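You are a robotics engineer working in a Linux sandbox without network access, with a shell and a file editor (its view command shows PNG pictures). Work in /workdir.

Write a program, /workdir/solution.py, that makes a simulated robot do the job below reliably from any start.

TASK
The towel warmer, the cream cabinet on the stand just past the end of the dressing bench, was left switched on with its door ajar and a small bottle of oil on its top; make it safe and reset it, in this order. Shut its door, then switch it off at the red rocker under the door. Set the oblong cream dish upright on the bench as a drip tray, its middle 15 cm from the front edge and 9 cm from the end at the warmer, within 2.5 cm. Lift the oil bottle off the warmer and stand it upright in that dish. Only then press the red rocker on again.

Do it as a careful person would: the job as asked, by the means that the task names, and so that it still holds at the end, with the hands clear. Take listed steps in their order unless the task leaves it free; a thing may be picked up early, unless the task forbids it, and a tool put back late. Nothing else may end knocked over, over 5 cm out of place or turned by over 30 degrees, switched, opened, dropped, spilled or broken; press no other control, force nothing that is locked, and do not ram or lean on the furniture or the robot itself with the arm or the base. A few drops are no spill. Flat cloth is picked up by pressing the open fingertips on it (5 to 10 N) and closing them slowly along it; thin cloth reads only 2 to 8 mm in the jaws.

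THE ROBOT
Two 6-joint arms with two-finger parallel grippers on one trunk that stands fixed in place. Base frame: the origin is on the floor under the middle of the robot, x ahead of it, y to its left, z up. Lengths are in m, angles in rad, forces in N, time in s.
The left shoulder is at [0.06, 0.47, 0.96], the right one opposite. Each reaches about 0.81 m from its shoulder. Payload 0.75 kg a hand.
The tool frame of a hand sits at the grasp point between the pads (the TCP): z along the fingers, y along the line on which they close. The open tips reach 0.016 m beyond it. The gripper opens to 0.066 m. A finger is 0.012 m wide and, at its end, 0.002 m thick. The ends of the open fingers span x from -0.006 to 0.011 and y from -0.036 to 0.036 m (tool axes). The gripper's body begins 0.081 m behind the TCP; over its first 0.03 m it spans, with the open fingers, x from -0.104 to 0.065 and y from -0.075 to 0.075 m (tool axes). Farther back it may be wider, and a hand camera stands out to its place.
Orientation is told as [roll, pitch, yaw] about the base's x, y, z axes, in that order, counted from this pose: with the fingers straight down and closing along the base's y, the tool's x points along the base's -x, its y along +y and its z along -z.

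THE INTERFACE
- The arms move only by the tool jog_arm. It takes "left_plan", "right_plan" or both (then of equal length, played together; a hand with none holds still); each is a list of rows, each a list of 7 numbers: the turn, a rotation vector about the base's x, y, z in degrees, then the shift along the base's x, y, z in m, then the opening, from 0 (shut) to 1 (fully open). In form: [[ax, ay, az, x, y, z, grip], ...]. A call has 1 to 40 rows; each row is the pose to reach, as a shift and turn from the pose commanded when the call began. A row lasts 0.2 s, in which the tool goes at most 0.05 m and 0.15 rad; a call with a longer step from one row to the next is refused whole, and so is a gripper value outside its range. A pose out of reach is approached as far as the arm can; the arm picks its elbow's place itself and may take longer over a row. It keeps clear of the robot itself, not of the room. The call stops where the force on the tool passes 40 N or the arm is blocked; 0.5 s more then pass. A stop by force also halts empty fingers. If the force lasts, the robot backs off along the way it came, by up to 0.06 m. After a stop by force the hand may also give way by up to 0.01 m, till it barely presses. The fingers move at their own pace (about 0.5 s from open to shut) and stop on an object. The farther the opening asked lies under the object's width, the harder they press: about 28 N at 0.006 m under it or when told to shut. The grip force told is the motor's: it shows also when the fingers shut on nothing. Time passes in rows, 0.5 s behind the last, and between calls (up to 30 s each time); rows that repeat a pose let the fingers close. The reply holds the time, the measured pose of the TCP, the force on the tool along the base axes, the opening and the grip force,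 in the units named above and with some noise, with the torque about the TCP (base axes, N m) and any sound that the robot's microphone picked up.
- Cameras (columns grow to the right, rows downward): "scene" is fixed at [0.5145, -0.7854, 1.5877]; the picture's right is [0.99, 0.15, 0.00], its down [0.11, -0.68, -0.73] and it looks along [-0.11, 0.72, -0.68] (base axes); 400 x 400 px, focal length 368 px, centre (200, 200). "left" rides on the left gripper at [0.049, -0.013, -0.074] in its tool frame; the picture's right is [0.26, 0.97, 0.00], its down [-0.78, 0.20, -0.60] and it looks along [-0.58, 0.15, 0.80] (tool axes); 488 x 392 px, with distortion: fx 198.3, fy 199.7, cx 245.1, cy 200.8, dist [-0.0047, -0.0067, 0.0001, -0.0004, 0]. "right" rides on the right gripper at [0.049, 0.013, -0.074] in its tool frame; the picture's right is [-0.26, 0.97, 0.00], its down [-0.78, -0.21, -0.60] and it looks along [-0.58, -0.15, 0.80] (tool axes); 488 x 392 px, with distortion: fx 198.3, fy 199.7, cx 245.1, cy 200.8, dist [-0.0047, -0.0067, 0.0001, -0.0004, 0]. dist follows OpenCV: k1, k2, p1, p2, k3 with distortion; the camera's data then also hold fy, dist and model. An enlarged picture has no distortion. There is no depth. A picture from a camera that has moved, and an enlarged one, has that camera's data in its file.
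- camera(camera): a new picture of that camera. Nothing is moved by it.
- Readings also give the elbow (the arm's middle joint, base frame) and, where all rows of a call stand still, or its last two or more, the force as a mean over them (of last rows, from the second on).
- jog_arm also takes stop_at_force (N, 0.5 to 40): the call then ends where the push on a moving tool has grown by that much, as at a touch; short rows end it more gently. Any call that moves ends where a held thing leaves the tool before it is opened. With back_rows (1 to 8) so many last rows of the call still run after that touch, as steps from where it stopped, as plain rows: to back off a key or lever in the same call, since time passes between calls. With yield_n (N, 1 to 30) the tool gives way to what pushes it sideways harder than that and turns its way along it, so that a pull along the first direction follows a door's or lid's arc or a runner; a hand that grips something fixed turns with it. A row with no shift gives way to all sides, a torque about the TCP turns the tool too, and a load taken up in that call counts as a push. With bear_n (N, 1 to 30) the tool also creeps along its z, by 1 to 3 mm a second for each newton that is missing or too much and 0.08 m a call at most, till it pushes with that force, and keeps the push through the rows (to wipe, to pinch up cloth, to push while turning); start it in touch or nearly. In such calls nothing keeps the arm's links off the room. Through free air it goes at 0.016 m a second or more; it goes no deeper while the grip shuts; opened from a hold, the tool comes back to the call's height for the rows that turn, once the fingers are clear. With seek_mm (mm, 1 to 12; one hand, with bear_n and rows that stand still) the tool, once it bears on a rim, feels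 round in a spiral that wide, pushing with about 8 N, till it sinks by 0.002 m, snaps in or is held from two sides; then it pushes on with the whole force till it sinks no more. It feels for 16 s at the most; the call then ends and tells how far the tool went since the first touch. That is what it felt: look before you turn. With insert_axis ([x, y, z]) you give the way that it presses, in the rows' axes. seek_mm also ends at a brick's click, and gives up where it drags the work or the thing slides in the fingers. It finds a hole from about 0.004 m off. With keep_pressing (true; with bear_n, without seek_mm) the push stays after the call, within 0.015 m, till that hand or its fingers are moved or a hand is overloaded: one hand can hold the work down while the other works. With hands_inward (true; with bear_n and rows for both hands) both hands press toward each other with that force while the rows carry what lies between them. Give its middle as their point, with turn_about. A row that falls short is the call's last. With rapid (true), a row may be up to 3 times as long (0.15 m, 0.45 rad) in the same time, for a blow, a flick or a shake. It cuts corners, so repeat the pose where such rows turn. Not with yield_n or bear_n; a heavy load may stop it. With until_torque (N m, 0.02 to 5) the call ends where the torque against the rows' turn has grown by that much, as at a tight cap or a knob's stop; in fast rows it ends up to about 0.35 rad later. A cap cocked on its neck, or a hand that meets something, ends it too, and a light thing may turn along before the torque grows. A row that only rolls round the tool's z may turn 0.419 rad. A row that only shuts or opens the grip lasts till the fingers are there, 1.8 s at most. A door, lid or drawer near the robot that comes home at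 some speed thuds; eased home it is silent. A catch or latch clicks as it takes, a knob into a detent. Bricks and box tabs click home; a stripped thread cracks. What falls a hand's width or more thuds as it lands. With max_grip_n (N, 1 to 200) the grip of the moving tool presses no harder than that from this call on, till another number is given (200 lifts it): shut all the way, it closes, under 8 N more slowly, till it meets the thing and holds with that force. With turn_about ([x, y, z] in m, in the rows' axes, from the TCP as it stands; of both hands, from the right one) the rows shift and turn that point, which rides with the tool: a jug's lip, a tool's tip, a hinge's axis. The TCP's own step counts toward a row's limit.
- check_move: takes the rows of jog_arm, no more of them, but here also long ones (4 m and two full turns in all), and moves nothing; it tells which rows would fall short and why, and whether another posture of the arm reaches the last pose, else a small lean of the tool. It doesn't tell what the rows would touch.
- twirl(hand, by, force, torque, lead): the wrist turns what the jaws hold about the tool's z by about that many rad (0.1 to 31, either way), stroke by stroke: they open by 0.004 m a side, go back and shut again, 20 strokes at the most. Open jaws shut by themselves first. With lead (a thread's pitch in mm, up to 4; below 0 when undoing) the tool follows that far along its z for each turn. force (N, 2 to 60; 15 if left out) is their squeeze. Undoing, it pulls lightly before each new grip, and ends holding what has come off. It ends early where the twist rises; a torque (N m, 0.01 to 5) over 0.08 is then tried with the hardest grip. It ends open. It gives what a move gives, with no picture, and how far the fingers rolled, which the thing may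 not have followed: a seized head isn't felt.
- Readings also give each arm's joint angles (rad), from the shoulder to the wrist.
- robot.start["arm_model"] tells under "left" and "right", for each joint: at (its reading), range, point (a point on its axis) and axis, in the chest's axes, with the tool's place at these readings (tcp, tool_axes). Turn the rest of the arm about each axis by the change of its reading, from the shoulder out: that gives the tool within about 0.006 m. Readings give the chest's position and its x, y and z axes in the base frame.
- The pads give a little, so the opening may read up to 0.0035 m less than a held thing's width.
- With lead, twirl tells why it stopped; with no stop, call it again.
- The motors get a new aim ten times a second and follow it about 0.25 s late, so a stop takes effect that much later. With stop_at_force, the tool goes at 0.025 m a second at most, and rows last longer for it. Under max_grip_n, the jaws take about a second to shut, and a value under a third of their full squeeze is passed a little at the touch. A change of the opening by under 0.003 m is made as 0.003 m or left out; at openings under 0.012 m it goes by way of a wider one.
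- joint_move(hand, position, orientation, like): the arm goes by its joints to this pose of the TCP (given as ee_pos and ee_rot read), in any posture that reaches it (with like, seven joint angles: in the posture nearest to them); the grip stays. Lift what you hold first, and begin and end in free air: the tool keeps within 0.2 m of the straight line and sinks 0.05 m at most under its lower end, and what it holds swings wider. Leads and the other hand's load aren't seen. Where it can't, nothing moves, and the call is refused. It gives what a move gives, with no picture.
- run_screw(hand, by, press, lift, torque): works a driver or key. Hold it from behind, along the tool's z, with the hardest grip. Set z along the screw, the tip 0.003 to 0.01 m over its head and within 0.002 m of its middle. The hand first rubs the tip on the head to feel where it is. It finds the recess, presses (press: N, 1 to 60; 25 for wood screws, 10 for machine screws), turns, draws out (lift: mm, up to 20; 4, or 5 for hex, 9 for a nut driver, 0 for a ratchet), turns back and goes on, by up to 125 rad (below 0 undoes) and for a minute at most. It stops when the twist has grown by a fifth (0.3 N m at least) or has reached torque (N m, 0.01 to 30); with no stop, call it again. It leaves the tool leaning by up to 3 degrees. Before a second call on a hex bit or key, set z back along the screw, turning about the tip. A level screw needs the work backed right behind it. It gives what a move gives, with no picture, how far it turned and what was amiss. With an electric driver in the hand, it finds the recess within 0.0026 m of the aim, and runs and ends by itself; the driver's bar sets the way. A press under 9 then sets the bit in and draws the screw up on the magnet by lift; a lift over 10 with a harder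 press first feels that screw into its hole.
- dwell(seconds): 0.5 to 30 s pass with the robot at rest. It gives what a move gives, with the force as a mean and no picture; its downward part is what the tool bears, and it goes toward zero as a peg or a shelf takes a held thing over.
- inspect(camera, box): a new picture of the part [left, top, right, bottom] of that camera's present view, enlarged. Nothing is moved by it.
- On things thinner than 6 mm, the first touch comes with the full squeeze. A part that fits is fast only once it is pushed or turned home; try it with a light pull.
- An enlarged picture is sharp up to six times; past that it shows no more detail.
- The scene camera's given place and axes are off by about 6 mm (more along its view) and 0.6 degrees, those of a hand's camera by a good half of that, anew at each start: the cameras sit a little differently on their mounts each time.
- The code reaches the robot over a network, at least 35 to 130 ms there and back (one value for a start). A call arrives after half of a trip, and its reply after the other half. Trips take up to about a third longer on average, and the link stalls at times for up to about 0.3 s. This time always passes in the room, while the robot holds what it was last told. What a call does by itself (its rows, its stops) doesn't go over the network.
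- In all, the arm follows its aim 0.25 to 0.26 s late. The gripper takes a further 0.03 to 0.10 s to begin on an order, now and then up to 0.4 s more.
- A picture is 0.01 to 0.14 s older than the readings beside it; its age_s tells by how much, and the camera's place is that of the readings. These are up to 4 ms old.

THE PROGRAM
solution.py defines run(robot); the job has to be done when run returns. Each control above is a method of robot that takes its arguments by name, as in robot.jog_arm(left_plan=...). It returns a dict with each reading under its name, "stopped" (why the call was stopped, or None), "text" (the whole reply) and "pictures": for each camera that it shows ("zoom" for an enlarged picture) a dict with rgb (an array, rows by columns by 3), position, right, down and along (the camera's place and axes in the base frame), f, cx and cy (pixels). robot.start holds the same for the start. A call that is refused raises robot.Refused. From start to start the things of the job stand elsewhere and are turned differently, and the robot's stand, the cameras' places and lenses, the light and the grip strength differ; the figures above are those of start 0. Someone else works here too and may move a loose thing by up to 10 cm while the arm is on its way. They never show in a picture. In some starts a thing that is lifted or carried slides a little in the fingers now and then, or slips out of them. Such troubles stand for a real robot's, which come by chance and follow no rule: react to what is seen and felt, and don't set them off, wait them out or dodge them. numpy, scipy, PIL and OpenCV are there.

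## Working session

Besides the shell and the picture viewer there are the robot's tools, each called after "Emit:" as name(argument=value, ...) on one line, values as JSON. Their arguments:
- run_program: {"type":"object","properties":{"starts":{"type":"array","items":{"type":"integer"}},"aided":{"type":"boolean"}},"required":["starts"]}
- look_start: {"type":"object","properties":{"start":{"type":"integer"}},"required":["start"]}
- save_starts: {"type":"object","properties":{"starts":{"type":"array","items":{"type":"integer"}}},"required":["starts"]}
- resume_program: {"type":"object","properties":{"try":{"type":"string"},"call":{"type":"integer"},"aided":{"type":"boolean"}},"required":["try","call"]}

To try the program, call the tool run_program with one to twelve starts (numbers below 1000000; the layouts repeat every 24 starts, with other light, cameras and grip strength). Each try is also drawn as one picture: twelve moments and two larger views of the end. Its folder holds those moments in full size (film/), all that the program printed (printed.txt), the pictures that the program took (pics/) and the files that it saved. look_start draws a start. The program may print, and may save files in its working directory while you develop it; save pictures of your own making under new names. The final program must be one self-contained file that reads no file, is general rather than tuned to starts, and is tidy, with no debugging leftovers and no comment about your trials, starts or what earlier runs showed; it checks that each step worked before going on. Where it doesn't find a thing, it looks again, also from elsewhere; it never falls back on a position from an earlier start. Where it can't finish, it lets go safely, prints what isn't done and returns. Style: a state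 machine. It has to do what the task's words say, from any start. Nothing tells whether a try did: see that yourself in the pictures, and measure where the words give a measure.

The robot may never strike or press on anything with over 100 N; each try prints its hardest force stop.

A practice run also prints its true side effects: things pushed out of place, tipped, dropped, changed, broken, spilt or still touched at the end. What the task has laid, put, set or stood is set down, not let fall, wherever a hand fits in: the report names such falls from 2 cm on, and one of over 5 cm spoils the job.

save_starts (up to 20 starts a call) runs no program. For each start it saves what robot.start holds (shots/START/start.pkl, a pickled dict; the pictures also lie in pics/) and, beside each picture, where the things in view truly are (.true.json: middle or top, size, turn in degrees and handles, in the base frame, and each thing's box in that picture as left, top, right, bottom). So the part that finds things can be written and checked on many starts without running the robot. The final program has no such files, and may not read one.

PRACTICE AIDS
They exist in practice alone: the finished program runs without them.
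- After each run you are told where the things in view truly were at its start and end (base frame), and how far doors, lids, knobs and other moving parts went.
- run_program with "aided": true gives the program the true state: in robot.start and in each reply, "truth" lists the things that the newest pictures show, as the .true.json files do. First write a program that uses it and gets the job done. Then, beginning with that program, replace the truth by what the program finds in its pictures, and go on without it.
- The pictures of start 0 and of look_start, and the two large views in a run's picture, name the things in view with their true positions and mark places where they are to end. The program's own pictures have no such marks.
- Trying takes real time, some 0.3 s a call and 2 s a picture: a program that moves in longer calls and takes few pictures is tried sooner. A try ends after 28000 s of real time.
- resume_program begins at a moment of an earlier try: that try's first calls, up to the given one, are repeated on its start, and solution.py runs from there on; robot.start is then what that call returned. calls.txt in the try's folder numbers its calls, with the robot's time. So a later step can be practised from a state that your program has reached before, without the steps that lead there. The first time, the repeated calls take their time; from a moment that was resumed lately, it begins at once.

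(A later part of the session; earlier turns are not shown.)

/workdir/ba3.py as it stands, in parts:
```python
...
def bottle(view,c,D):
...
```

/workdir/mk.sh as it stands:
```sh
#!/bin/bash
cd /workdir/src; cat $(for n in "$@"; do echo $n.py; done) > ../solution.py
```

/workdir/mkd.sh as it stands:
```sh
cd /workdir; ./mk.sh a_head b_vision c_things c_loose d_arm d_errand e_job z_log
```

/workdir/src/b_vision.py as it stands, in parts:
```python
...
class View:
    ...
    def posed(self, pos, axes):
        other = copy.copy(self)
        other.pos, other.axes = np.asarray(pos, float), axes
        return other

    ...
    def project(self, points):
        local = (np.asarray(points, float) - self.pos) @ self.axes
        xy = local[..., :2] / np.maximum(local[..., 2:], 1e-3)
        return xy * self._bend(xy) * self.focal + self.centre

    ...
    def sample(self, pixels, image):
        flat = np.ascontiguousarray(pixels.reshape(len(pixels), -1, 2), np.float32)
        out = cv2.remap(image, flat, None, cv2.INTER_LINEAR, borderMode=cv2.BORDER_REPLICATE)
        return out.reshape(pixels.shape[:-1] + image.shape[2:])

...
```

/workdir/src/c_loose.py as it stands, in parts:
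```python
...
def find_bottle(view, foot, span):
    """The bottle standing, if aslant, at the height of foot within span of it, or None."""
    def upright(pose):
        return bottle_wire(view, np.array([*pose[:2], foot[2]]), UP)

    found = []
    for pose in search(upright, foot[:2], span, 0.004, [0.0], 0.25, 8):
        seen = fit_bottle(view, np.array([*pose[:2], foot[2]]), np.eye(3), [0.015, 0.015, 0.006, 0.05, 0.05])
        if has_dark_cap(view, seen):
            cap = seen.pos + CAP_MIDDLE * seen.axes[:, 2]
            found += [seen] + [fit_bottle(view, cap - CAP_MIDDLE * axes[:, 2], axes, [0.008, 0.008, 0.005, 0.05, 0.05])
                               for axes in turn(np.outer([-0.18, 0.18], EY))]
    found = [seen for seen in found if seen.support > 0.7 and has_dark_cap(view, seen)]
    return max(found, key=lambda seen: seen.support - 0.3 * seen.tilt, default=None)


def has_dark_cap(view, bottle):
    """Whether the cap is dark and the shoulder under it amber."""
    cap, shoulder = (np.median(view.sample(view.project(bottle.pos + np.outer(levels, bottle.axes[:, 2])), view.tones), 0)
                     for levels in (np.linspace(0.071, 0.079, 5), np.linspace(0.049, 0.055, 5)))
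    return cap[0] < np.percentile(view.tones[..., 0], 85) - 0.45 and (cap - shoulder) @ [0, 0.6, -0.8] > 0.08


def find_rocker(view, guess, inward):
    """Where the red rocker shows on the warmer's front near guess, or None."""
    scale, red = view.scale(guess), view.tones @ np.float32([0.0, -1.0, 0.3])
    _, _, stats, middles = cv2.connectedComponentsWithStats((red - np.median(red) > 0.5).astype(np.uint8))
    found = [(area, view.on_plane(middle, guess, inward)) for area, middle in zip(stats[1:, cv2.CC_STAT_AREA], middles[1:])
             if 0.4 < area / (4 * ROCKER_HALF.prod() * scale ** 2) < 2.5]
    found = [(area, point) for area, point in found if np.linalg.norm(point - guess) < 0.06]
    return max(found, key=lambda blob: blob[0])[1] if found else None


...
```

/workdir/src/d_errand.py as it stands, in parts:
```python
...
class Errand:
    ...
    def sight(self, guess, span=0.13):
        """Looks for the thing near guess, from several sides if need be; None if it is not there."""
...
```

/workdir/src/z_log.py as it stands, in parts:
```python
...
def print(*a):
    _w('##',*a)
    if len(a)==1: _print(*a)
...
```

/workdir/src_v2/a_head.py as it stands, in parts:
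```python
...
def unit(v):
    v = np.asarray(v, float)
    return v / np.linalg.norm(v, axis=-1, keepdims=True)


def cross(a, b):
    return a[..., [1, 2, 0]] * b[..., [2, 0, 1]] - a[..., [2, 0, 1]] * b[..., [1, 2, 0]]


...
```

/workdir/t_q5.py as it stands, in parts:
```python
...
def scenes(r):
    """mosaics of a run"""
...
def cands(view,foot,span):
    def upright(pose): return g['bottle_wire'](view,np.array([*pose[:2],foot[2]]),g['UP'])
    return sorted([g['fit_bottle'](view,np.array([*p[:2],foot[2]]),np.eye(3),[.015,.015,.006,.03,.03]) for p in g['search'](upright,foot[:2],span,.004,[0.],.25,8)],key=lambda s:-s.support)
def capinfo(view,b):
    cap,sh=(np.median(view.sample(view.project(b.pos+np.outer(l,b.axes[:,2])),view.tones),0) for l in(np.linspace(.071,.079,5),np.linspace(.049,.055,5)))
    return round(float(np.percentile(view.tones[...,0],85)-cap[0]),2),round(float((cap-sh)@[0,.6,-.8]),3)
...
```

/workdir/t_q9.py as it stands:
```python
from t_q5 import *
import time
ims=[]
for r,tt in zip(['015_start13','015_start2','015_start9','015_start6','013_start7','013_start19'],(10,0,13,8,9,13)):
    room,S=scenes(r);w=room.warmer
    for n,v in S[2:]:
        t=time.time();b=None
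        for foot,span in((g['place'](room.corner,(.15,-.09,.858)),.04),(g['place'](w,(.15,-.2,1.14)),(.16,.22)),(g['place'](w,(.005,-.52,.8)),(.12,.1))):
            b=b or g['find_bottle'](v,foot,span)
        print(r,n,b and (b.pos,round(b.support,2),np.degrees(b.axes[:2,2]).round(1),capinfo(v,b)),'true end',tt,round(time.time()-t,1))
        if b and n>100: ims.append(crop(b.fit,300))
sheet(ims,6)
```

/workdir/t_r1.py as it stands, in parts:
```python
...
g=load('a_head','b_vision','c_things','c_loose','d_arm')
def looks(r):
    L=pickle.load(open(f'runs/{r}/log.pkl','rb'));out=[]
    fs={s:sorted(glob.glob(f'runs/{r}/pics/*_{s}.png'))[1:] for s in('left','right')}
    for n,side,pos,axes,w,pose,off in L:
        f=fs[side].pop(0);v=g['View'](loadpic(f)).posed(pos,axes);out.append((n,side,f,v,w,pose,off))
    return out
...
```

```bash
cd /workdir && cat > t_s1.py <<'E'
from t_q5 import *
from multiprocessing import Pool
def feats(view,b):
    ax=b.axes[:,2];sight=view.pos-b.pos;near=g['unit'](sight-(sight@ax)*ax);side=np.cross(ax,near)
    ang=np.linspace(-1.2,1.2,7)[:,None];ring=np.cos(ang)*near+np.sin(ang)*side
    sh=np.concatenate([b.pos+l*ax+r*ring for l,r in((.0455,.0155),(.049,.014))])
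    cap=np.median(view.sample(view.project(b.pos+np.outer(np.linspace(.071,.079,5),ax)),view.tones),0)
    S=view.sample(view.project(sh),view.tones)
    med=np.median(view.tones.reshape(-1,3)[::17],0)
    return [round(float(x),2) for x in(np.percentile(view.tones[...,0],85)-cap[0],np.median((cap-S)@[0,.6,-.8]),np.median((med-S)@[0,.6,-.8]),np.median((cap-S)@[0,1,0]))]
def job(r):
    out=[]
    try: room,S=scenes(r)
    except Exception as e: return [f'{r} {e}']
    w=room.warmer
    for n,v in S[1:]:
        for nm,foot,span in(('dish',g['place'](room.corner,(.15,-.09,.858)),.04),('top',g['place'](w,(.15,-.2,1.14)),(.16,.22)),('stand',g['place'](w,(.005,-.52,.8)),(.12,.1)),('bench',g['place'](room.corner,(.12,-.12,.85)),.12)):
            c=cands(v,foot,span)[0]
            if c.support>.55: out.append(f'{r} {n} {nm} {c.pos.round(3)} {c.support:.2f} {capinfo(v,c)[1]} {feats(v,c)}')
    return out
if __name__=='__main__':
    cv2.setNumThreads(1)
    for o in Pool(4).map(job,['015_start13','015_start2','015_start9','015_start6','013_start7','013_start19']): print('\n'.join(o))
E
nproc; time python t_s1.py
```

```text
2
015_start13 40 top [0.527 0.186 1.139] 0.96 0.352 [0.82, 0.25, 0.2, 0.12]
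015_start13 82 top [0.529 0.189 1.137] 0.98 0.355 [0.83, 0.25, 0.2, 0.12]
015_start13 129 top [0.527 0.186 1.139] 0.96 0.343 [0.82, 0.24, 0.2, 0.11]
015_start13 129 stand [0.555 0.064 0.799] 0.62 0.002 [0.07, -0.0, -0.01, 0.01]
015_start13 178 stand [ 0.398 -0.036  0.8  ] 0.82 0.112 [0.86, 0.26, 0.21, 0.11]
015_start13 178 bench [ 0.357 -0.081  0.85 ] 0.56 0.099 [0.73, -0.09, 0.06, -0.07]
015_start13 222 dish [ 0.505 -0.186  0.859] 0.62 0.209 [0.83, 0.21, 0.16, 0.08]
015_start13 222 bench [ 0.512 -0.182  0.85 ] 0.62 0.182 [0.84, 0.2, 0.16, 0.08]
015_start13 270 dish [ 0.505 -0.186  0.859] 0.64 0.214 [0.83, 0.22, 0.16, 0.1]
015_start13 270 stand [0.555 0.064 0.799] 0.64 0.002 [0.07, -0.0, -0.01, 0.0]
015_start13 270 bench [ 0.512 -0.182  0.85 ] 0.64 0.189 [0.84, 0.21, 0.16, 0.09]
015_start2 37 top [0.629 0.18  1.142] 0.87 0.375 [0.98, 0.28, 0.25, 0.14]
015_start2 77 top [0.629 0.181 1.142] 0.84 0.389 [0.97, 0.26, 0.24, 0.13]
015_start2 123 top [0.629 0.18  1.142] 0.87 0.359 [0.99, 0.25, 0.24, 0.13]
015_start2 173 stand [ 0.507 -0.035  0.8  ] 0.96 0.204 [0.82, 0.27, 0.24, 0.13]
015_start2 173 bench [ 0.53  -0.084  0.851] 0.78 0.217 [0.82, 0.23, 0.2, 0.12]
015_start2 219 dish [ 0.602 -0.19   0.857] 0.84 0.085 [0.78, 0.29, 0.28, 0.12]
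015_start2 219 stand [ 0.583 -0.148  0.8  ] 0.64 0.038 [0.78, 0.28, 0.27, 0.12]
015_start2 219 bench [ 0.6   -0.185  0.85 ] 0.82 0.084 [0.77, 0.29, 0.28, 0.12]
015_start9 38 top [0.677 0.19  1.139] 1.00 0.401 [0.98, 0.28, 0.23, 0.15]
015_start9 80 top [0.677 0.19  1.139] 1.00 0.395 [0.97, 0.27, 0.23, 0.14]
015_start9 121 top [0.677 0.19  1.139] 1.00 0.399 [0.98, 0.28, 0.23, 0.14]
015_start9 171 stand [ 0.556 -0.037  0.799] 1.00 0.288 [0.84, 0.25, 0.21, 0.11]
015_start9 171 bench [ 0.57  -0.104  0.849] 0.87 0.267 [0.9, 0.25, 0.2, 0.11]
015_start9 221 dish [ 0.658 -0.187  0.858] 0.56 0.3 [0.87, 0.22, 0.17, 0.09]
015_start9 221 bench [ 0.657 -0.177  0.851] 0.56 0.296 [0.87, 0.22, 0.17, 0.09]
015_start6 39 top [0.676 0.244 1.141] 0.87 0.377 [1.03, 0.28, 0.22, 0.14]
015_start6 80 top [0.676 0.244 1.141] 0.87 0.375 [1.02, 0.27, 0.22, 0.14]
015_start6 125 top [0.676 0.244 1.141] 0.87 0.375 [1.06, 0.28, 0.22, 0.14]
015_start6 175 stand [0.556 0.027 0.8  ] 0.98 0.238 [0.84, 0.26, 0.22, 0.12]
015_start6 175 bench [ 0.576 -0.027  0.851] 0.89 0.227 [0.9, 0.22, 0.19, 0.09]
015_start6 224 dish [ 0.655 -0.13   0.859] 0.64 0.157 [0.81, 0.26, 0.21, 0.09]
015_start6 224 stand [ 0.641 -0.077  0.801] 0.60 0.061 [0.81, 0.25, 0.2, 0.1]
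015_start6 224 bench [ 0.653 -0.123  0.851] 0.62 0.144 [0.79, 0.25, 0.2, 0.09]
013_start7 36 top [0.578 0.343 1.139] 0.84 0.41 [1.0, 0.29, 0.21, 0.14]
013_start7 36 stand [0.396 0.081 0.8  ] 0.64 0.071 [0.61, 0.1, -0.01, 0.04]
013_start7 36 bench [0.414 0.057 0.849] 0.64 0.043 [0.44, 0.12, -0.02, 0.06]
013_start7 93 top [0.577 0.347 1.137] 0.87 0.406 [1.01, 0.3, 0.22, 0.14]
013_start7 93 stand [0.396 0.081 0.8  ] 0.64 0.071 [0.63, 0.1, -0.01, 0.05]
013_start7 93 bench [0.413 0.056 0.849] 0.64 0.049 [0.43, 0.12, -0.03, 0.07]
013_start7 144 top [0.576 0.351 1.135] 0.87 0.396 [1.02, 0.3, 0.21, 0.13]
013_start7 144 stand [0.396 0.081 0.8  ] 0.64 0.065 [0.61, 0.1, -0.01, 0.05]
013_start7 144 bench [0.414 0.057 0.849] 0.62 0.047 [0.43, 0.12, -0.02, 0.06]
013_start7 192 stand [0.449 0.111 0.799] 0.96 0.211 [0.87, 0.24, 0.18, 0.11]
013_start7 192 bench [0.473 0.064 0.85 ] 0.93 0.22 [0.92, 0.21, 0.16, 0.08]
013_start7 236 dish [ 0.559 -0.036  0.858] 0.69 0.158 [0.86, 0.2, 0.16, 0.08]
013_start7 236 stand [0.537 0.01  0.8  ] 0.64 0.091 [0.89, 0.25, 0.21, 0.1]
013_start7 236 bench [ 0.556 -0.029  0.85 ] 0.67 0.148 [0.86, 0.21, 0.16, 0.08]
013_start19 38 top [0.581 0.243 1.138] 0.98 0.318 [0.85, 0.25, 0.19, 0.13]
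013_start19 38 stand [0.61  0.124 0.8  ] 0.56 -0.236 [0.52, -0.23, -0.01, -0.09]
013_start19 76 top [0.58  0.241 1.139] 0.96 0.313 [0.84, 0.24, 0.18, 0.11]
013_start19 76 stand [0.61  0.124 0.8  ] 0.58 -0.222 [0.49, -0.21, -0.0, -0.07]
013_start19 122 top [0.581 0.243 1.138] 0.98 0.315 [0.85, 0.24, 0.18, 0.1]
013_start19 122 stand [0.61  0.124 0.8  ] 0.56 -0.239 [0.53, -0.23, -0.01, -0.07]
013_start19 170 stand [0.462 0.024 0.799] 0.69 0.06 [0.88, 0.28, 0.2, 0.12]
013_start19 215 dish [ 0.561 -0.14   0.858] 0.64 -0.003 [0.88, 0.23, 0.17, 0.09]
013_start19 215 stand [0.61  0.124 0.8  ] 0.56 -0.231 [0.48, -0.23, -0.01, -0.07]
013_start19 215 bench [ 0.564 -0.136  0.85 ] 0.67 -0.007 [0.88, 0.23, 0.17, 0.1]
real	0m34.830s
user	1m7.482s
sys	0m0.671s
```

```bash
cd /workdir && python - <<'E'
p='src/c_loose.py';s=open(p).read()
a=s.index('def has_dark_cap');b=s.index('def find_rocker')
s=s[:a]+'''def has_dark_cap(view, bottle):
    """Whether the cap is dark and the near side of the shoulder under it amber."""
    axis, angle = bottle.axes[:, 2], np.linspace(-1.2, 1.2, 7)[:, None]
    side = unit(cross(axis, view.pos - bottle.pos))
    ring = np.cos(angle) * cross(side, axis) + np.sin(angle) * side
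    cap, shoulder = (np.median(view.sample(view.project(bottle.pos + points), view.tones), 0)
                     for points in (np.outer(np.linspace(0.071, 0.079, 5), axis),
                                    np.vstack([0.0455 * axis + 0.0155 * ring, 0.049 * axis + 0.014 * ring])))
    return cap[0] < np.percentile(view.tones[..., 0], 85) - 0.45 and (cap - shoulder) @ [0, 0.6, -0.8] > 0.13


'''+s[b:]
open(p,'w').write(s)
E
cat > t_s2.py <<'E'
from t_s1 import *
import re
for r in ['015_start13','015_start2','015_start9','015_start6','013_start7','013_start19']:
    txt=open(f'runs/{r}/log.txt').read()
    S={int(m[1]):np.array([float(x) for x in m[2].split(',')]) for m in re.finditer(r'\[(\d+)\] sight bottle \(array\(\[([^\]]*)\]',txt)}
    for n,side,f,v,w,(p,A),off in looks(r):
        if n in S:
            t=v.posed((v.pos-p)@A,A.T@v.axes);g['hide_fingers'](t,w);v.masked=t.masked
            b=g['find_bottle'](v,S[n],.13)
            print(r,n,side,S[n],b and (b.pos,round(b.support,2),round(np.degrees(b.tilt),1),feats(v,b)))
E
python t_s2.py; python t_q9.py
```

```text
015_start13 120 left [0.5327 0.1886 1.141 ] (array([0.5318, 0.189 , 1.141 ]), np.float64(0.98), np.float64(0.0), [1.05, 0.33, 0.33, 0.16])
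015_start13 163 right [ 0.3872 -0.0321  0.7923] (array([ 0.3881, -0.031 ,  0.7904]), np.float64(0.78), np.float64(0.4), [0.9, 0.26, 0.16, 0.13])
015_start13 247 right [ 0.5001 -0.1841  0.851 ] (array([ 0.4894, -0.1846,  0.8521]), np.float64(0.93), np.float64(10.8), [1.05, 0.32, 0.21, 0.15])
015_start2 115 left [0.6306 0.1854 1.1412] (array([0.6295, 0.1859, 1.1412]), np.float64(0.96), np.float64(0.1), [1.04, 0.35, 0.36, 0.16])
015_start2 159 right [ 0.5132 -0.0356  0.7978] (array([ 0.5136, -0.0354,  0.7976]), np.float64(0.84), np.float64(0.6), [0.83, 0.26, 0.16, 0.14])
015_start9 112 left [0.6815 0.1937 1.1421] (array([0.6801, 0.1942, 1.1424]), np.float64(0.98), np.float64(0.4), [1.1, 0.4, 0.33, 0.21])
015_start9 156 right [ 0.571  -0.0421  0.7991] (array([ 0.5712, -0.0423,  0.7997]), np.float64(0.87), np.float64(0.2), [0.92, 0.27, 0.15, 0.13])
015_start9 202 right [ 0.6582 -0.1907  0.861 ] (array([ 0.6714, -0.1864,  0.8565]), np.float64(0.96), np.float64(1.7), [1.0, 0.33, 0.2, 0.15])
015_start6 117 left [0.6806 0.2406 1.1388] (array([0.6797, 0.241 , 1.1389]), np.float64(0.98), np.float64(0.1), [1.08, 0.42, 0.33, 0.22])
015_start6 161 right [0.5588 0.0199 0.7962] (array([0.5592, 0.0197, 0.7959]), np.float64(0.87), np.float64(0.5), [0.92, 0.27, 0.15, 0.13])
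013_start7 133 left [0.5868 0.3475 1.1413] (array([0.6039, 0.3459, 1.1448]), np.float64(0.98), np.float64(1.2), [1.04, 0.4, 0.32, 0.19])
013_start7 176 right [0.4582 0.112  0.8038] (array([0.4571, 0.1108, 0.8054]), np.float64(0.96), np.float64(0.6), [1.03, 0.29, 0.17, 0.14])
013_start19 114 left [0.5798 0.2289 1.1417] (array([0.5788, 0.2293, 1.1418]), np.float64(1.0), np.float64(0.2), [1.08, 0.4, 0.33, 0.21])
013_start19 156 right [0.4579 0.0252 0.799 ] (array([0.4578, 0.0253, 0.7993]), np.float64(0.73), np.float64(0.4), [0.85, 0.26, 0.16, 0.12])
013_start19 203 right [ 0.542  -0.1396  0.8603] (array([ 0.5385, -0.1377,  0.8595]), np.float64(0.96), np.float64(9.4), [0.97, 0.3, 0.17, 0.14])
015_start13 82 (array([0.5291, 0.1889, 1.1366]), np.float64(0.98), array([-0.1, -0.5]), (0.84, 0.354)) true end 10 1.0
015_start13 129 (array([0.5292, 0.189 , 1.1366]), np.float64(0.98), array([-0.1, -0.5]), (0.84, 0.343)) true end 10 1.1
015_start13 178 (array([ 0.3977, -0.0358,  0.8005]), np.float64(0.8), array([-0.2, -0.9]), (0.86, 0.111)) true end 10 1.4
015_start13 222 (array([ 0.4947, -0.1837,  0.8581]), np.float64(0.91), array([ 9.7, -1. ]), (0.85, 0.234)) true end 10 0.3
015_start13 270 (array([ 0.4949, -0.1836,  0.858 ]), np.float64(0.91), array([ 9.7, -1.1]), (0.86, 0.238)) true end 10 0.4
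015_start2 77 (array([0.6273, 0.1899, 1.1379]), np.float64(0.82), array([0.1, 0.1]), (0.97, 0.392)) true end 0 1.1
015_start2 123 (array([0.6289, 0.1806, 1.142 ]), np.float64(0.87), array([ 0.4, -0.6]), (0.99, 0.359)) true end 0 1.2
015_start2 173 (array([ 0.5059, -0.0339,  0.7983]), np.float64(0.93), array([-0.2, -0.5]), (0.81, 0.201)) true end 0 1.3
015_start2 219 (array([ 0.6017, -0.1889,  0.8556]), np.float64(0.84), array([-0.1, -0.7]), (0.78, 0.081)) true end 0 0.3
015_start9 80 (array([0.6765, 0.1898, 1.1393]), np.float64(1.0), array([ 0.1, -0. ]), (0.97, 0.395)) true end 13 1.2
015_start9 121 (array([0.6765, 0.1898, 1.1393]), np.float64(1.0), array([ 0.1, -0.1]), (0.98, 0.399)) true end 13 1.2
015_start9 171 (array([ 0.556 , -0.0367,  0.7988]), np.float64(1.0), array([ 0.1, -0.5]), (0.84, 0.289)) true end 13 1.4
015_start9 221 (array([ 0.6426, -0.1842,  0.8585]), np.float64(0.98), array([11.8, -0.3]), (0.87, 0.298)) true end 13 0.4
015_start6 80 (array([0.6762, 0.2438, 1.1405]), np.float64(0.87), array([-0.,  0.]), (1.02, 0.375)) true end 8 1.1
015_start6 125 (array([0.6766, 0.2399, 1.1422]), np.float64(0.89), array([ 0. , -0.3]), (1.06, 0.375)) true end 8 1.1
015_start6 175 (array([0.5562, 0.0272, 0.7999]), np.float64(0.98), array([-0.1, -0.4]), (0.84, 0.238)) true end 8 1.4
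015_start6 224 (array([ 0.6434, -0.1288,  0.8583]), np.float64(0.87), array([ 8.3, -0.4]), (0.79, 0.126)) true end 8 0.4
013_start7 93 (array([0.576 , 0.3513, 1.1348]), np.float64(0.87), array([0.2, 0.3]), (1.01, 0.409)) true end 9 1.1
013_start7 144 (array([0.5762, 0.351 , 1.1348]), np.float64(0.87), array([0.1, 0.4]), (1.02, 0.396)) true end 9 1.2
013_start7 192 (array([0.4479, 0.1132, 0.7974]), np.float64(0.96), array([-0.3, -0.4]), (0.87, 0.209)) true end 9 1.4
013_start7 236 (array([ 0.546 , -0.033 ,  0.8574]), np.float64(0.82), array([ 9.1, -0.9]), (0.87, 0.104)) true end 9 0.4
013_start19 76 (array([0.5801, 0.2411, 1.1395]), np.float64(0.96), array([-0.1, -0.1]), (0.84, 0.314)) true end 13 1.0
013_start19 122 (array([0.581 , 0.2434, 1.1377]), np.float64(0.98), array([0., 0.]), (0.85, 0.316)) true end 13 1.0
013_start19 170 (array([0.4623, 0.0246, 0.7991]), np.float64(0.73), array([ 0.1, -0.9]), (0.88, 0.058)) true end 13 1.4
013_start19 215 (array([ 0.5462, -0.1395,  0.8587]), np.float64(0.78), array([11.6, -0.4]), (0.87, 0.062)) true end 13 0.4
```

```bash
cd /workdir && sed -i 's/if seen.support > 0.7 and has_dark_cap(view, seen)\]/if seen.support > 0.65 and has_dark_cap(view, seen)]/' src/c_loose.py && ./mkd.sh && python -c "import solution" && rm -f log.txt
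```

```text
(no output)
```

Emit:
run_program(starts=[13,9,19,4,8,0], aided=true)

```text
start 13: the program ran to its end; ended at 326 s after 318 calls; force stops 0; side effects: none; picture: runs/017_start13/film.png
truly, at the start (base frame, m): towel warmer door middle [0.388, 0.293, 0.999], turned to 25.0 degrees (shut 0.0, open 110.0); soap dish middle [0.458, -0.288, 0.862], turned 180.0 degrees; oil dropper bottle middle [0.53, 0.19, 1.18], turned 180.0 degrees; lid middle [0.53, 0.19, 1.214], turned -180.0 degrees
truly, at the end (base frame, m): towel warmer door middle [0.477, 0.279, 0.999], turned to 0.0 degrees (shut 0.0, open 110.0); towel warmer switch middle [0.478, 0.13, 0.834], turned to 7.0 degrees (shut -7.0, open 7.0); soap dish middle [0.505, -0.181, 0.862], turned -180.0 degrees; oil dropper bottle middle [0.504, -0.181, 0.899], turned 135.0 degrees
truly, parts that move: towel warmer door turns from 0 (shut) to 110 (open) degrees: 25 at the start, 0 to 25 on the way, 0 at the end; towel warmer switch turns from -7 (shut) to 7 (open) degrees: 7 at the start, -7 to 7 on the way, 7 at the end; bench top left drawer slides from 0 (shut) to 430 (open) mm: 0 at the start, 0 to 0 on the way, 0 at the end
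done

start 9: the program ran to its end; ended at 268 s after 229 calls; force stops 0; side effects: none; picture: runs/017_start9/film.png
truly, at the start (base frame, m): towel warmer door middle [0.538, 0.293, 0.999], turned to 25.0 degrees (shut 0.0, open 110.0); soap dish middle [0.545, -0.335, 0.862], turned -180.0 degrees; dressing bench top top [0.89, -0.86, 0.85], turned -180.0 degrees; oil dropper bottle middle [0.68, 0.19, 1.18], turned 180.0 degrees
truly, at the end (base frame, m): towel warmer door middle [0.627, 0.279, 0.999], turned to 0.0 degrees (shut 0.0, open 110.0); towel warmer switch middle [0.628, 0.13, 0.834], turned to 7.0 degrees (shut -7.0, open 7.0); soap dish middle [0.654, -0.185, 0.862], turned 180.0 degrees; oil dropper bottle middle [0.653, -0.185, 0.899], turned 144.0 degrees
truly, parts that move: towel warmer door turns from 0 (shut) to 110 (open) degrees: 25 at the start, 0 to 25 on the way, 0 at the end; towel warmer switch turns from -7 (shut) to 7 (open) degrees: 7 at the start, -7 to 7 on the way, 7 at the end; bench top left drawer slides from 0 (shut) to 430 (open) mm: 0 at the start, 0 to 0 on the way, 0 at the end
done

start 19: the program ran to its end; ended at 246 s after 227 calls; force stops 0; side effects: none; picture: runs/017_start19/film.png
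truly, at the start (base frame, m): towel warmer door middle [0.438, 0.343, 0.999], turned to 25.0 degrees (shut 0.0, open 110.0); soap dish middle [0.501, -0.315, 0.862], turned 180.0 degrees; dressing bench top top [0.79, -0.81, 0.85], turned -180.0 degrees; oil dropper bottle middle [0.58, 0.24, 1.18], turned 180.0 degrees; lid middle [0.58, 0.24, 1.214], turned -180.0 degrees
truly, at the end (base frame, m): towel warmer door middle [0.527, 0.329, 0.999], turned to 0.0 degrees (shut 0.0, open 110.0); towel warmer switch middle [0.528, 0.18, 0.834], turned to 7.0 degrees (shut -7.0, open 7.0); soap dish middle [0.55, -0.131, 0.862], turned 180.0 degrees; dressing bench top top [0.79, -0.81, 0.85], turned -180.0 degrees; oil dropper bottle middle [0.548, -0.132, 0.899], turned 139.0 degrees
truly, parts that move: towel warmer door turns from 0 (shut) to 110 (open) degrees: 25 at the start, 0 to 25 on the way, 0 at the end; towel warmer switch turns from -7 (shut) to 7 (open) degrees: 7 at the start, -7 to 7 on the way, 7 at the end; bench top left drawer slides from 0 (shut) to 430 (open) mm: 0 at the start, 0 to 0 on the way, 0 at the end
done

start 4: the program ran to its end; ended at 274 s after 266 calls; force stops 0; side effects: none; picture: runs/017_start4/film.png
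truly, at the start (base frame, m): towel warmer door middle [0.438, 0.443, 0.999], turned to 25.0 degrees (shut 0.0, open 110.0); soap dish middle [0.482, -0.242, 0.862], turned 180.0 degrees; dressing bench top top [0.79, -0.71, 0.85], turned -180.0 degrees; oil dropper bottle middle [0.58, 0.34, 1.18], turned 180.0 degrees; lid middle [0.58, 0.34, 1.214], turned -180.0 degrees
truly, at the end (base frame, m): towel warmer door middle [0.527, 0.429, 0.999], turned to 0.0 degrees (shut 0.0, open 110.0); towel warmer switch middle [0.528, 0.28, 0.834], turned to 7.0 degrees (shut -7.0, open 7.0); soap dish middle [0.556, -0.034, 0.862], turned 180.0 degrees; oil dropper bottle middle [0.555, -0.033, 0.899], turned 137.0 degrees
truly, parts that move: towel warmer door turns from 0 (shut) to 110 (open) degrees: 25 at the start, 0 to 25 on the way, 0 at the end; towel warmer switch turns from -7 (shut) to 7 (open) degrees: 7 at the start, -7 to 7 on the way, 7 at the end; bench top left drawer slides from 0 (shut) to 430 (open) mm: 0 at the start, 0 to 0 on the way, 0 at the end
done

start 8: the program ran to its end; ended at 275 s after 266 calls; force stops 0; side effects: none; picture: runs/017_start8/film.png
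truly, at the start (base frame, m): towel warmer door middle [0.488, 0.393, 0.999], turned to 25.0 degrees (shut 0.0, open 110.0); soap dish middle [0.559, -0.288, 0.862], turned 180.0 degrees; dressing bench top top [0.84, -0.76, 0.85], turned -180.0 degrees; oil dropper bottle middle [0.63, 0.29, 1.18], turned 180.0 degrees; lid middle [0.63, 0.29, 1.214], turned -180.0 degrees
truly, at the end (base frame, m): towel warmer door middle [0.577, 0.379, 0.999], turned to 0.0 degrees (shut 0.0, open 110.0); towel warmer switch middle [0.578, 0.23, 0.834], turned to 7.0 degrees (shut -7.0, open 7.0); soap dish middle [0.6, -0.084, 0.862], turned -180.0 degrees; oil dropper bottle middle [0.598, -0.085, 0.899], turned 145.0 degrees
truly, parts that move: towel warmer door turns from 0 (shut) to 110 (open) degrees: 25 at the start, 0 to 25 on the way, 0 at the end; towel warmer switch turns from -7 (shut) to 7 (open) degrees: 7 at the start, -7 to 7 on the way, 7 at the end; bench top left drawer slides from 0 (shut) to 430 (open) mm: 0 at the start, 0 to 0 on the way, 0 at the end
done

start 0: the program ran to its end; ended at 253 s after 230 calls; force stops 0; side effects: none; picture: runs/017_start0/film.png
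truly, at the start (base frame, m): towel warmer door middle [0.488, 0.293, 0.999], turned to 25.0 degrees (shut 0.0, open 110.0); soap dish middle [0.593, -0.429, 0.862], turned 180.0 degrees; oil dropper bottle middle [0.63, 0.19, 1.18], turned 180.0 degrees; lid middle [0.63, 0.19, 1.214], turned -180.0 degrees
truly, at the end (base frame, m): towel warmer door middle [0.577, 0.279, 0.999], turned to 0.0 degrees (shut 0.0, open 110.0); towel warmer switch middle [0.578, 0.13, 0.834], turned to 7.0 degrees (shut -7.0, open 7.0); soap dish middle [0.609, -0.187, 0.862], turned 180.0 degrees; oil dropper bottle middle [0.608, -0.19, 0.899], turned 144.0 degrees
truly, parts that move: towel warmer door turns from 0 (shut) to 110 (open) degrees: 25 at the start, 0 to 25 on the way, 0 at the end; towel warmer switch turns from -7 (shut) to 7 (open) degrees: 7 at the start, -7 to 7 on the way, 7 at the end; bench top left drawer slides from 0 (shut) to 430 (open) mm: 0 at the start, 0 to 0 on the way, 0 at the end
done
```

```bash
cd /workdir; for s in 13 9 19 4 8 0; do echo "--- $s"; grep -E "^=====|^##" runs/017_start$s/log.txt | cut -c1-200; grep "truth bottle" runs/017_start$s/log.txt | tail -1; done
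```

```text
--- 13
===== survey
===== shut_door
===== switch_off
## rocker [0.4729 0.1287 0.8368] True
## tip [ 0.0044 -0.0066  0.0026]
## rocker [0.4717 0.1281 0.8369] False
===== take_stock
## stock [ 0.4467 -0.2791  0.8444] [-0.0519 -0.0995 -0.0056] 0.8024691358024691 [0.5292 0.1889 1.1365] 0.9777777777777777 0.009203330634630743
===== set_dish
===== take_stock
## stock [ 0.5132 -0.1831  0.8496] [ 0.0146 -0.0035 -0.0004] 0.7352941176470589 [0.5292 0.189  1.1365] 0.9777777777777777 0.009351064363947694
===== set_dish
===== take_stock
## stock [ 0.502  -0.1772  0.8493] [ 0.0033  0.0024 -0.0007] 0.7794117647058824 [0.5292 0.189  1.1365] 1.0 0.009204083222907536
===== fetch_bottle
===== take_stock
## stock [ 0.5019 -0.1772  0.8494] [ 0.0033  0.0024 -0.0006] 0.7720588235294118 [ 0.4005 -0.0353  0.799 ] 0.8 0.017490086409870084
===== stand_bottle
## touch [ 0.4884 -0.1721  0.8534] [ 0.4924 -0.1726  0.844 ] 0.75 [-0.0031  0.0008 -0.    ]
## touch [ 0.4983 -0.1685  0.8535] [ 0.4946 -0.1725  0.8438] 0.8382352941176471 [0.0051 0.0046 0.    ]
## touch [ 0.4902 -0.1752  0.854 ] [ 0.4947 -0.1726  0.8441] 0.8676470588235294 [-0.0032 -0.0021 -0.    ]
## touch [ 0.499  -0.1697  0.8538] [ 0.4952 -0.1727  0.8439] 0.75 [0.0052 0.0036 0.    ]
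===== take_stock
## stock [ 0.5042 -0.1776  0.8492] [ 0.0056  0.002  -0.0008] 0.8014705882352942 [ 0.5034 -0.1775  0.8572] 0.7777777777777778 0.014114572014457314
===== switch_on
## rocker [0.4704 0.1271 0.8369] False
## tip [0.006  0.005  0.0021]
## rocker [0.4729 0.1276 0.8365] True
===== clear_hands
## done
      truth bottle [0.504, -0.181, 0.899] 0
--- 9
===== survey
===== shut_door
===== switch_off
## rocker [0.6221 0.137  0.8371] True
## tip [ 0.0039 -0.0062  0.0012]
## rocker [0.6216 0.1364 0.8371] False
===== take_stock
## stock [ 0.5411 -0.3334  0.8493] [-0.1073 -0.1499 -0.0007] 0.9117647058823529 [0.6765 0.1898 1.1393] 1.0 0.0025248020096336607
===== set_dish
===== take_stock
## stock [ 0.6499 -0.1813  0.8477] [ 0.0014  0.0022 -0.0023] 0.9044117647058824 [0.6765 0.1899 1.1393] 1.0 0.002489899959004524
===== fetch_bottle
===== take_stock
## stock [ 0.6498 -0.1807  0.8472] [ 0.0014  0.0028 -0.0028] 0.8970588235294118 [ 0.5547 -0.0361  0.799 ] 0.9777777777777777 0.007940956333692585
===== stand_bottle
## touch [ 0.6589 -0.1883  0.8622] [ 0.6622 -0.1884  0.852 ] 0.8382352941176471 [-0.0017  0.0005 -0.    ]
===== take_stock
## stock [ 0.6502 -0.1832  0.8496] [ 0.0018  0.0003 -0.0004] 0.8235294117647058 [ 0.6491 -0.1799  0.856 ] 0.9555555555555556 0.004573228250939167
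===== switch_on
## rocker [0.6203 0.1344 0.8368] False
## tip [0.0043 0.0061 0.0022]
## rocker [0.6209 0.1349 0.8377] True
===== clear_hands
## done
      truth bottle [0.653, -0.185, 0.899] 0
--- 19
===== survey
===== shut_door
===== switch_off
## rocker [0.5204 0.1752 0.8364] True
## tip [ 0.0031 -0.0065  0.0018]
## rocker [0.5192 0.1747 0.8361] False
===== take_stock
## stock [ 0.5021 -0.3127  0.8467] [-0.048  -0.1818 -0.0033] 0.9852941176470589 [0.58   0.2409 1.1396] 0.9555555555555556 0.0017923456942800272
===== set_dish
===== take_stock
## stock [ 0.5505 -0.1295  0.8481] [ 0.0004  0.0014 -0.0019] 0.9485294117647058 [0.581  0.2431 1.1378] 0.9555555555555556 0.003525705860352403
===== fetch_bottle
===== take_stock
## stock [ 0.5506 -0.1294  0.8478] [ 0.0005  0.0015 -0.0022] 0.9705882352941176 [0.4604 0.0227 0.7993] 0.7555555555555555 0.013686593163524437
===== stand_bottle
## touch [ 0.5435 -0.1298  0.8589] [ 0.5457 -0.1294  0.8489] 0.7647058823529411 [-0.0012  0.0002  0.    ]
===== take_stock
## stock [ 0.5506 -0.1292  0.848 ] [ 0.0004  0.0017 -0.002 ] 0.8823529411764706 [ 0.5497 -0.1289  0.8566] 0.7555555555555555 0.00276196691158789
===== switch_on
## rocker [0.5201 0.1767 0.8359] False
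## tip [0.0041 0.0055 0.0033]
## rocker [0.5211 0.177  0.8355] True
===== clear_hands
## done
      truth bottle [0.548, -0.132, 0.899] 1
--- 4
===== survey
===== shut_door
===== switch_off
## rocker [0.5291 0.2971 0.8401] True
## tip [ 0.005  -0.0063  0.0015]
## rocker [0.5292 0.2966 0.8399] False
===== take_stock
## stock [ 0.479  -0.24    0.8489] [-0.0706 -0.2066 -0.0011] 0.875 [0.5783 0.3361 1.1413] 0.9111111111111111 0.008228582958012605
===== set_dish
===== take_stock
## stock [ 0.5531 -0.0332  0.85  ] [ 0.0035  0.0002 -0.    ] 0.8529411764705882 [0.5777 0.3392 1.1399] 0.8888888888888888 0.006161669080660873
===== fetch_bottle
===== take_stock
## stock [ 0.553  -0.0321  0.849 ] [ 0.0034  0.0013 -0.001 ] 0.8602941176470589 [0.4448 0.1071 0.7993] 0.8666666666666667 0.007151291433534062
===== stand_bottle
## touch [ 0.5521 -0.0276  0.8561] [ 0.5511 -0.0284  0.8463] 0.7794117647058824 [ 0.0022  0.0015 -0.    ]
## touch [ 0.556  -0.0285  0.8612] [ 0.5513 -0.0283  0.8465] 0.75 [ 0.0093  0.0029 -0.    ]
## touch [ 0.5466 -0.0318  0.8562] [ 0.5515 -0.0282  0.8462] 0.8088235294117647 [-0.0037 -0.0028  0.    ]
## touch [ 0.5544 -0.0218  0.8557] [ 0.5515 -0.0283  0.846 ] 0.75 [0.0041 0.0073 0.    ]
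===== take_stock
## stock [ 0.5532 -0.0316  0.8489] [ 0.0036  0.0017 -0.0011] 0.7867647058823529 [ 0.5513 -0.0297  0.8571] 0.9555555555555556 0.011261187297669747
===== switch_on
## rocker [0.5268 0.2917 0.8399] False
## tip [0.0054 0.0056 0.0029]
## rocker [0.5272 0.2918 0.8399] True
===== clear_hands
## done
      truth bottle [0.555, -0.033, 0.899] 1
--- 8
===== survey
===== shut_door
===== switch_off
## rocker [0.5738 0.2321 0.8357] True
## tip [ 0.0023 -0.0051  0.0034]
## rocker [0.5706 0.2316 0.8363] False
===== take_stock
## stock [ 0.5576 -0.2867  0.8462] [-0.0417 -0.2013 -0.0038] 0.9191176470588235 [0.6297 0.2918 1.1382] 0.9333333333333333 0.0027078049232946468
===== set_dish
===== take_stock
## stock [ 0.5982 -0.083   0.8475] [-0.0012  0.0024 -0.0025] 0.8823529411764706 [0.6297 0.2918 1.1381] 0.9333333333333333 0.0030316448982659035
===== fetch_bottle
===== take_stock
## stock [ 0.5982 -0.0831  0.8476] [-0.0012  0.0023 -0.0024] 0.9044117647058824 [0.5019 0.0639 0.7974] 0.9333333333333333 0.007907018226303665
===== stand_bottle
## touch [ 0.6175 -0.083   0.8662] [ 0.6104 -0.0845  0.8563] 0.8088235294117647 [ 0.0086  0.0023 -0.    ]
## touch [ 0.6051 -0.0882  0.8768] [ 0.6101 -0.0843  0.8562] 0.7941176470588235 [ 0.0033  0.0002 -0.    ]
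## touch [ 0.6007 -0.0884  0.8661] [ 0.611  -0.0838  0.856 ] 0.8823529411764706 [-0.0087 -0.0038  0.    ]
## touch [ 0.6096 -0.0848  0.8643] [ 0.6104 -0.0843  0.8566] 0.7941176470588235 [-0.001  -0.0006  0.    ]
===== take_stock
## stock [ 0.5982 -0.083   0.8478] [-0.0011  0.0024 -0.0022] 0.8308823529411765 [ 0.5972 -0.0835  0.8559] 0.8666666666666667 0.0038137665487627754
===== switch_on
## rocker [0.5714 0.233  0.8357] False
## tip [0.0052 0.0063 0.0015]
## rocker [0.5729 0.2335 0.8356] True
===== clear_hands
## done
      truth bottle [0.598, -0.085, 0.899] 1
--- 0
===== survey
===== shut_door
===== switch_off
## rocker [0.5741 0.1225 0.8343] True
## tip [ 0.0024 -0.0064  0.0039]
## rocker [0.5734 0.1219 0.8346] False
===== take_stock
## stock [ 0.5918 -0.4235  0.847 ] [-0.0074 -0.243  -0.003 ] 0.8970588235294118 [0.6285 0.1959 1.1385] 0.9111111111111111 0.0008926141269352927
===== set_dish
===== take_stock
## stock [ 0.6068 -0.1826  0.849 ] [ 0.0077 -0.0021 -0.001 ] 0.875 [0.6286 0.1961 1.1384] 0.9111111111111111 0.0009312415462347548
===== fetch_bottle
===== take_stock
## stock [ 0.6069 -0.1825  0.849 ] [ 0.0077 -0.002  -0.001 ] 0.8970588235294118 [ 0.5044 -0.0216  0.7976] 0.9333333333333333 0.010091167303583505
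===== stand_bottle
## touch [ 0.6048 -0.1733  0.8596] [ 0.6061 -0.1706  0.8491] 0.7941176470588235 [ 0.0004 -0.0022  0.    ]
===== take_stock
## stock [ 0.6072 -0.1813  0.848 ] [ 0.0081 -0.0009 -0.002 ] 0.75 [ 0.6075 -0.1836  0.8556] 0.8666666666666667 0.011198309549983713
===== switch_on
## rocker [0.5744 0.1237 0.8347] False
## tip [0.0032 0.0068 0.002 ]
## rocker [0.5755 0.1237 0.8345] True
===== clear_hands
## done
      truth bottle [0.608, -0.19, 0.899] 0
```

View /workdir/runs/017_start13/film.png

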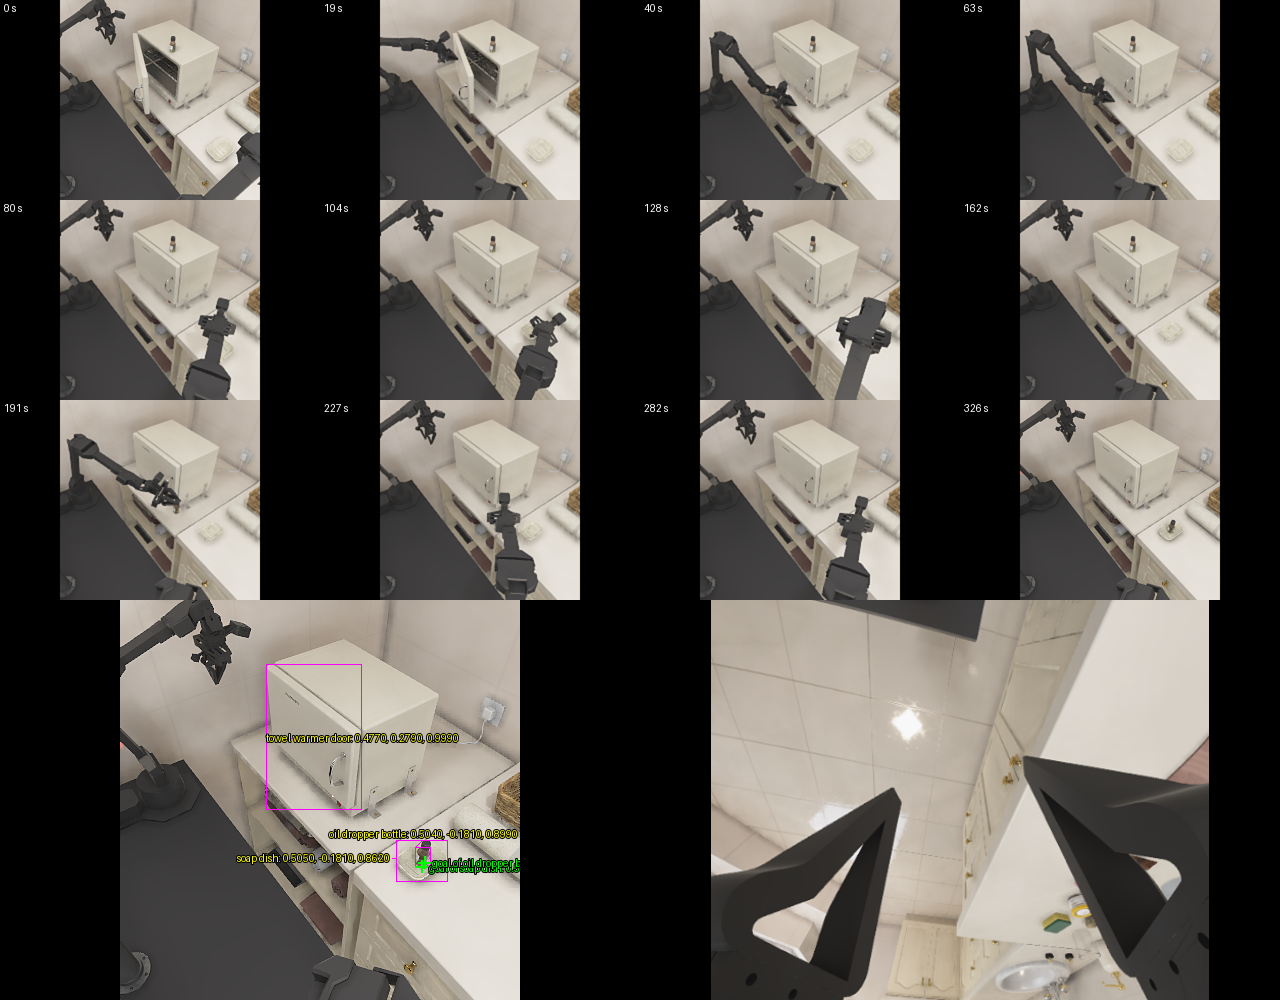

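```bash
cd /workdir && awk '/===== stand_bottle/{f=1} /===== switch_on/{f=0} f' runs/017_start8/log.txt | cut -c1-190 | tail -75
```

```text
      truth lid [0.589, -0.088, 0.947] 1
[199] t=209.9 r _play p=[ 0.5994 -0.0881  0.9554] lag=[-2.1 -1.1 -2.2] w=0.0221 F=[4.1, 1.9, 5.9] 
      truth lid [0.589, -0.088, 0.946] 1
[200] t=210.7 r _play p=[ 0.5996 -0.088   0.9553] lag=[-2.  -0.9 -0.3] w=0.0221 F=[3.1, 2.5, 5.9] 
      truth bottle [0.589, -0.088, 0.909] 1
      truth lid [0.589, -0.088, 0.944] 1
[201] t=211.5 r _play p=[ 0.6001 -0.0879  0.9537] lag=[-1.5 -0.8  0. ] w=0.0221 F=[2.9, 1.7, 5.4] 
      truth bottle [0.589, -0.088, 0.908] 1
      truth lid [0.589, -0.087, 0.942] 1
[202] t=212.2 r _play p=[ 0.5995 -0.0867  0.9507] lag=[-2.2  0.4 -1. ] w=0.0221 F=[3.3, 2.0, 5.4] 
      truth bottle [0.589, -0.089, 0.905] 1
      truth lid [0.589, -0.088, 0.94] 1
[203] t=213.0 r _play p=[ 0.5998 -0.0878  0.9487] lag=[-1.9 -0.7 -1.2] w=0.0221 F=[3.5, 4.1, 5.3] 
      truth bottle [0.589, -0.089, 0.904] 1
      truth lid [0.589, -0.088, 0.938] 1
[204] t=213.8 r _play p=[ 0.5995 -0.088   0.9466] lag=[-2.3 -0.8 -1.3] w=0.0221 F=[2.0, 2.4, 6.0] 
      truth bottle [0.589, -0.089, 0.902] 1
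      truth lid [0.589, -0.088, 0.936] 1
[205] t=214.6 r _play p=[ 0.5995 -0.088   0.9456] lag=[-2.4 -0.8 -0.5] w=0.0221 F=[2.3, 3.3, 5.5] 
      truth bottle [0.589, -0.089, 0.9] 1
      truth lid [0.589, -0.089, 0.934] 1
[206] t=215.4 r _play p=[ 0.5997 -0.0879  0.9438] lag=[-2.2 -0.7 -0.3] w=0.0221 F=[-7.0, -4.8, 3.6] 
      truth lid [0.59, -0.088, 0.934] 1
[207] t=216.2 r _play p=[ 0.6006 -0.088   0.9431] lag=[-1.3 -0.8  1. ] w=0.0221 F=[-0.3, -0.5, 6.2] 
      truth bottle [0.59, -0.088, 0.9] 1
[208] t=217.0 r _play p=[ 0.601  -0.0878  0.9432] lag=[-1.  -0.5  3. ] w=0.0221 F=[-1.7, -1.4, 5.8] 
      truth bottle [0.59, -0.088, 0.899] 1
      truth lid [0.591, -0.088, 0.934] 1
[209] t=217.8 r _play p=[ 0.6016 -0.0873  0.9434] lag=[-0.5  0.   5.1] w=0.0221 F=[5.0, 3.9, 8.4] 
[209] t=217.8 r feel p=[ 0.6016 -0.0873  0.9434] err=[-0.8  0.1 14.7] rot=0.3 w=0.0221 F=[5.0, 3.9, 8.4] 
      truth lid [0.591, -0.087, 0.934] 1
[210] hold bottle d=[ 0.8  0.5 -0.1] turn=[-0.2  0.5  0.1] up=[0.004 0.004 1.   ] foot=[ 0.6007 -0.0884  0.8661]  0.86
## touch [ 0.6007 -0.0884  0.8661] [ 0.611  -0.0838  0.856 ] 0.8823529411764706 [-0.0087 -0.0038  0.    ]
      truth bottle [0.599, -0.082, 0.913] 0
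      truth lid [0.599, -0.082, 0.948] 0
[212] t=219.4 r glide p=[ 0.6099 -0.0819  0.9568] err=[-0.2  1.9  1.3] rot=0.4 w=0.0221 F=[-19.3, -13.8, -4.0] 
[213] hold bottle d=[-0.6 -0.7 -0.6] turn=[-0.  -0.1  0. ] up=[-0.005 -0.006  1.   ] foot=[ 0.61   -0.0829  0.8803]  0.88
      truth bottle [0.6, -0.083, 0.913] 1
      truth lid [0.6, -0.083, 0.948] 1
[214] t=220.3 r _play p=[ 0.6106 -0.083   0.9568] lag=[ 0.8 -1.   2. ] w=0.0221 F=[-5.0, -3.2, 2.5] 
      truth bottle [0.599, -0.084, 0.909] 1
      truth lid [0.599, -0.083, 0.944] 1
[215] t=221.1 r _play p=[ 0.6097 -0.0836  0.9529] lag=[-0.1 -1.6 -0. ] w=0.0221 F=[-1.1, -0.6, 2.7] 
      truth bottle [0.598, -0.084, 0.906] 1
      truth lid [0.598, -0.084, 0.941] 1
[216] t=221.8 r _play p=[ 0.6093 -0.0839  0.9504] lag=[-0.5 -1.8 -0.4] w=0.0221 F=[-2.9, -1.9, 3.6] 
      truth bottle [0.598, -0.084, 0.905] 1
      truth lid [0.599, -0.084, 0.939] 1
[217] t=222.6 r _play p=[ 0.6094 -0.0838  0.9479] lag=[-0.4 -1.7 -1. ] w=0.0221 F=[1.0, 1.2, 4.7] 
      truth bottle [0.598, -0.085, 0.902] 1
      truth lid [0.598, -0.084, 0.936] 1
[218] t=223.4 r _play p=[ 0.6092 -0.0839  0.9456] lag=[-0.6 -1.8 -1.3] w=0.0221 F=[4.2, 3.0, 5.4] 
      truth bottle [0.598, -0.084, 0.901] 1
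[219] t=224.2 r _play p=[ 0.6093 -0.0839  0.9445] lag=[-0.5 -1.7 -0.5] w=0.0221 F=[3.1, 2.6, 5.4] 
      truth bottle [0.598, -0.084, 0.899] 2
      truth lid [0.599, -0.084, 0.934] 2
[220] t=224.9 r _play p=[ 0.6096 -0.0837  0.9425] lag=[-0.2 -1.4 -0.6] w=0.0221 F=[11.7, 8.2, 8.9] 
      truth lid [0.599, -0.083, 0.934] 2
[221] t=225.7 r _play p=[ 0.6098 -0.0836  0.9428] lag=[ 0.  -1.2  1.6] w=0.0221 F=[0.5, 1.5, 7.0] 
      truth bottle [0.599, -0.084, 0.899] 3
      truth lid [0.6, -0.083, 0.934] 2
[222] t=226.5 r _play p=[ 0.6105 -0.0831  0.9429] lag=[ 0.7 -0.6  3.7] w=0.0221 F=[12.7, 9.6, 9.8] 
      truth p dish [0.6, -0.084, 0.862] 0
      truth lid [0.6, -0.083, 0.934] 3
[223] t=227.2 r _play p=[ 0.6107 -0.083   0.9425] lag=[ 0.9 -0.4  5.3] w=0.0221 F=[13.4, 9.6, 10.8] 
[223] t=227.2 r feel p=[ 0.6107 -0.083   0.9425] err=[ 1.   0.2 24.9] rot=0.5 w=0.0221 F=[13.4, 9.6, 10.8] 
[224] hold bottle d=[2.3 0.3 0.3] turn=[0.2 4.2 0. ] up=[0.051 0.042 0.998] foot=[ 0.6096 -0.0848  0.8643]  0.51
## touch [ 0.6096 -0.0848  0.8643] [ 0.6104 -0.0843  0.8566] 0.7941176470588235 [-0.001  -0.0006  0.    ]
      truth bottle [0.598, -0.085, 0.899] 1
      truth lid [0.599, -0.085, 0.934] 1
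[226] t=230.3 r grip p=[ 0.609  -0.0843  0.9363]  w=0.066 F=[-2.4, -1.0, 1.9] 
[227] t=232.5 r glide p=[ 0.5728 -0.1112  0.9915] err=[ 1.  -0.7  2. ] rot=0.7 w=0.066 F=[17.4, 13.1, -0.5] 
===== take_stock
[228] t=236.1 r glide p=[ 0.2581 -0.3339  1.1622] err=[ 1.6 -1.4  2.3] rot=1.1 w=0.066 F=[-1.0, 1.3, -7.9] 
## stock [ 0.5982 -0.083   0.8478] [-0.0011  0.0024 -0.0022] 0.8308823529411765 [ 0.5972 -0.0835  0.8559] 0.8666666666666667 0.0038137665487627754
```

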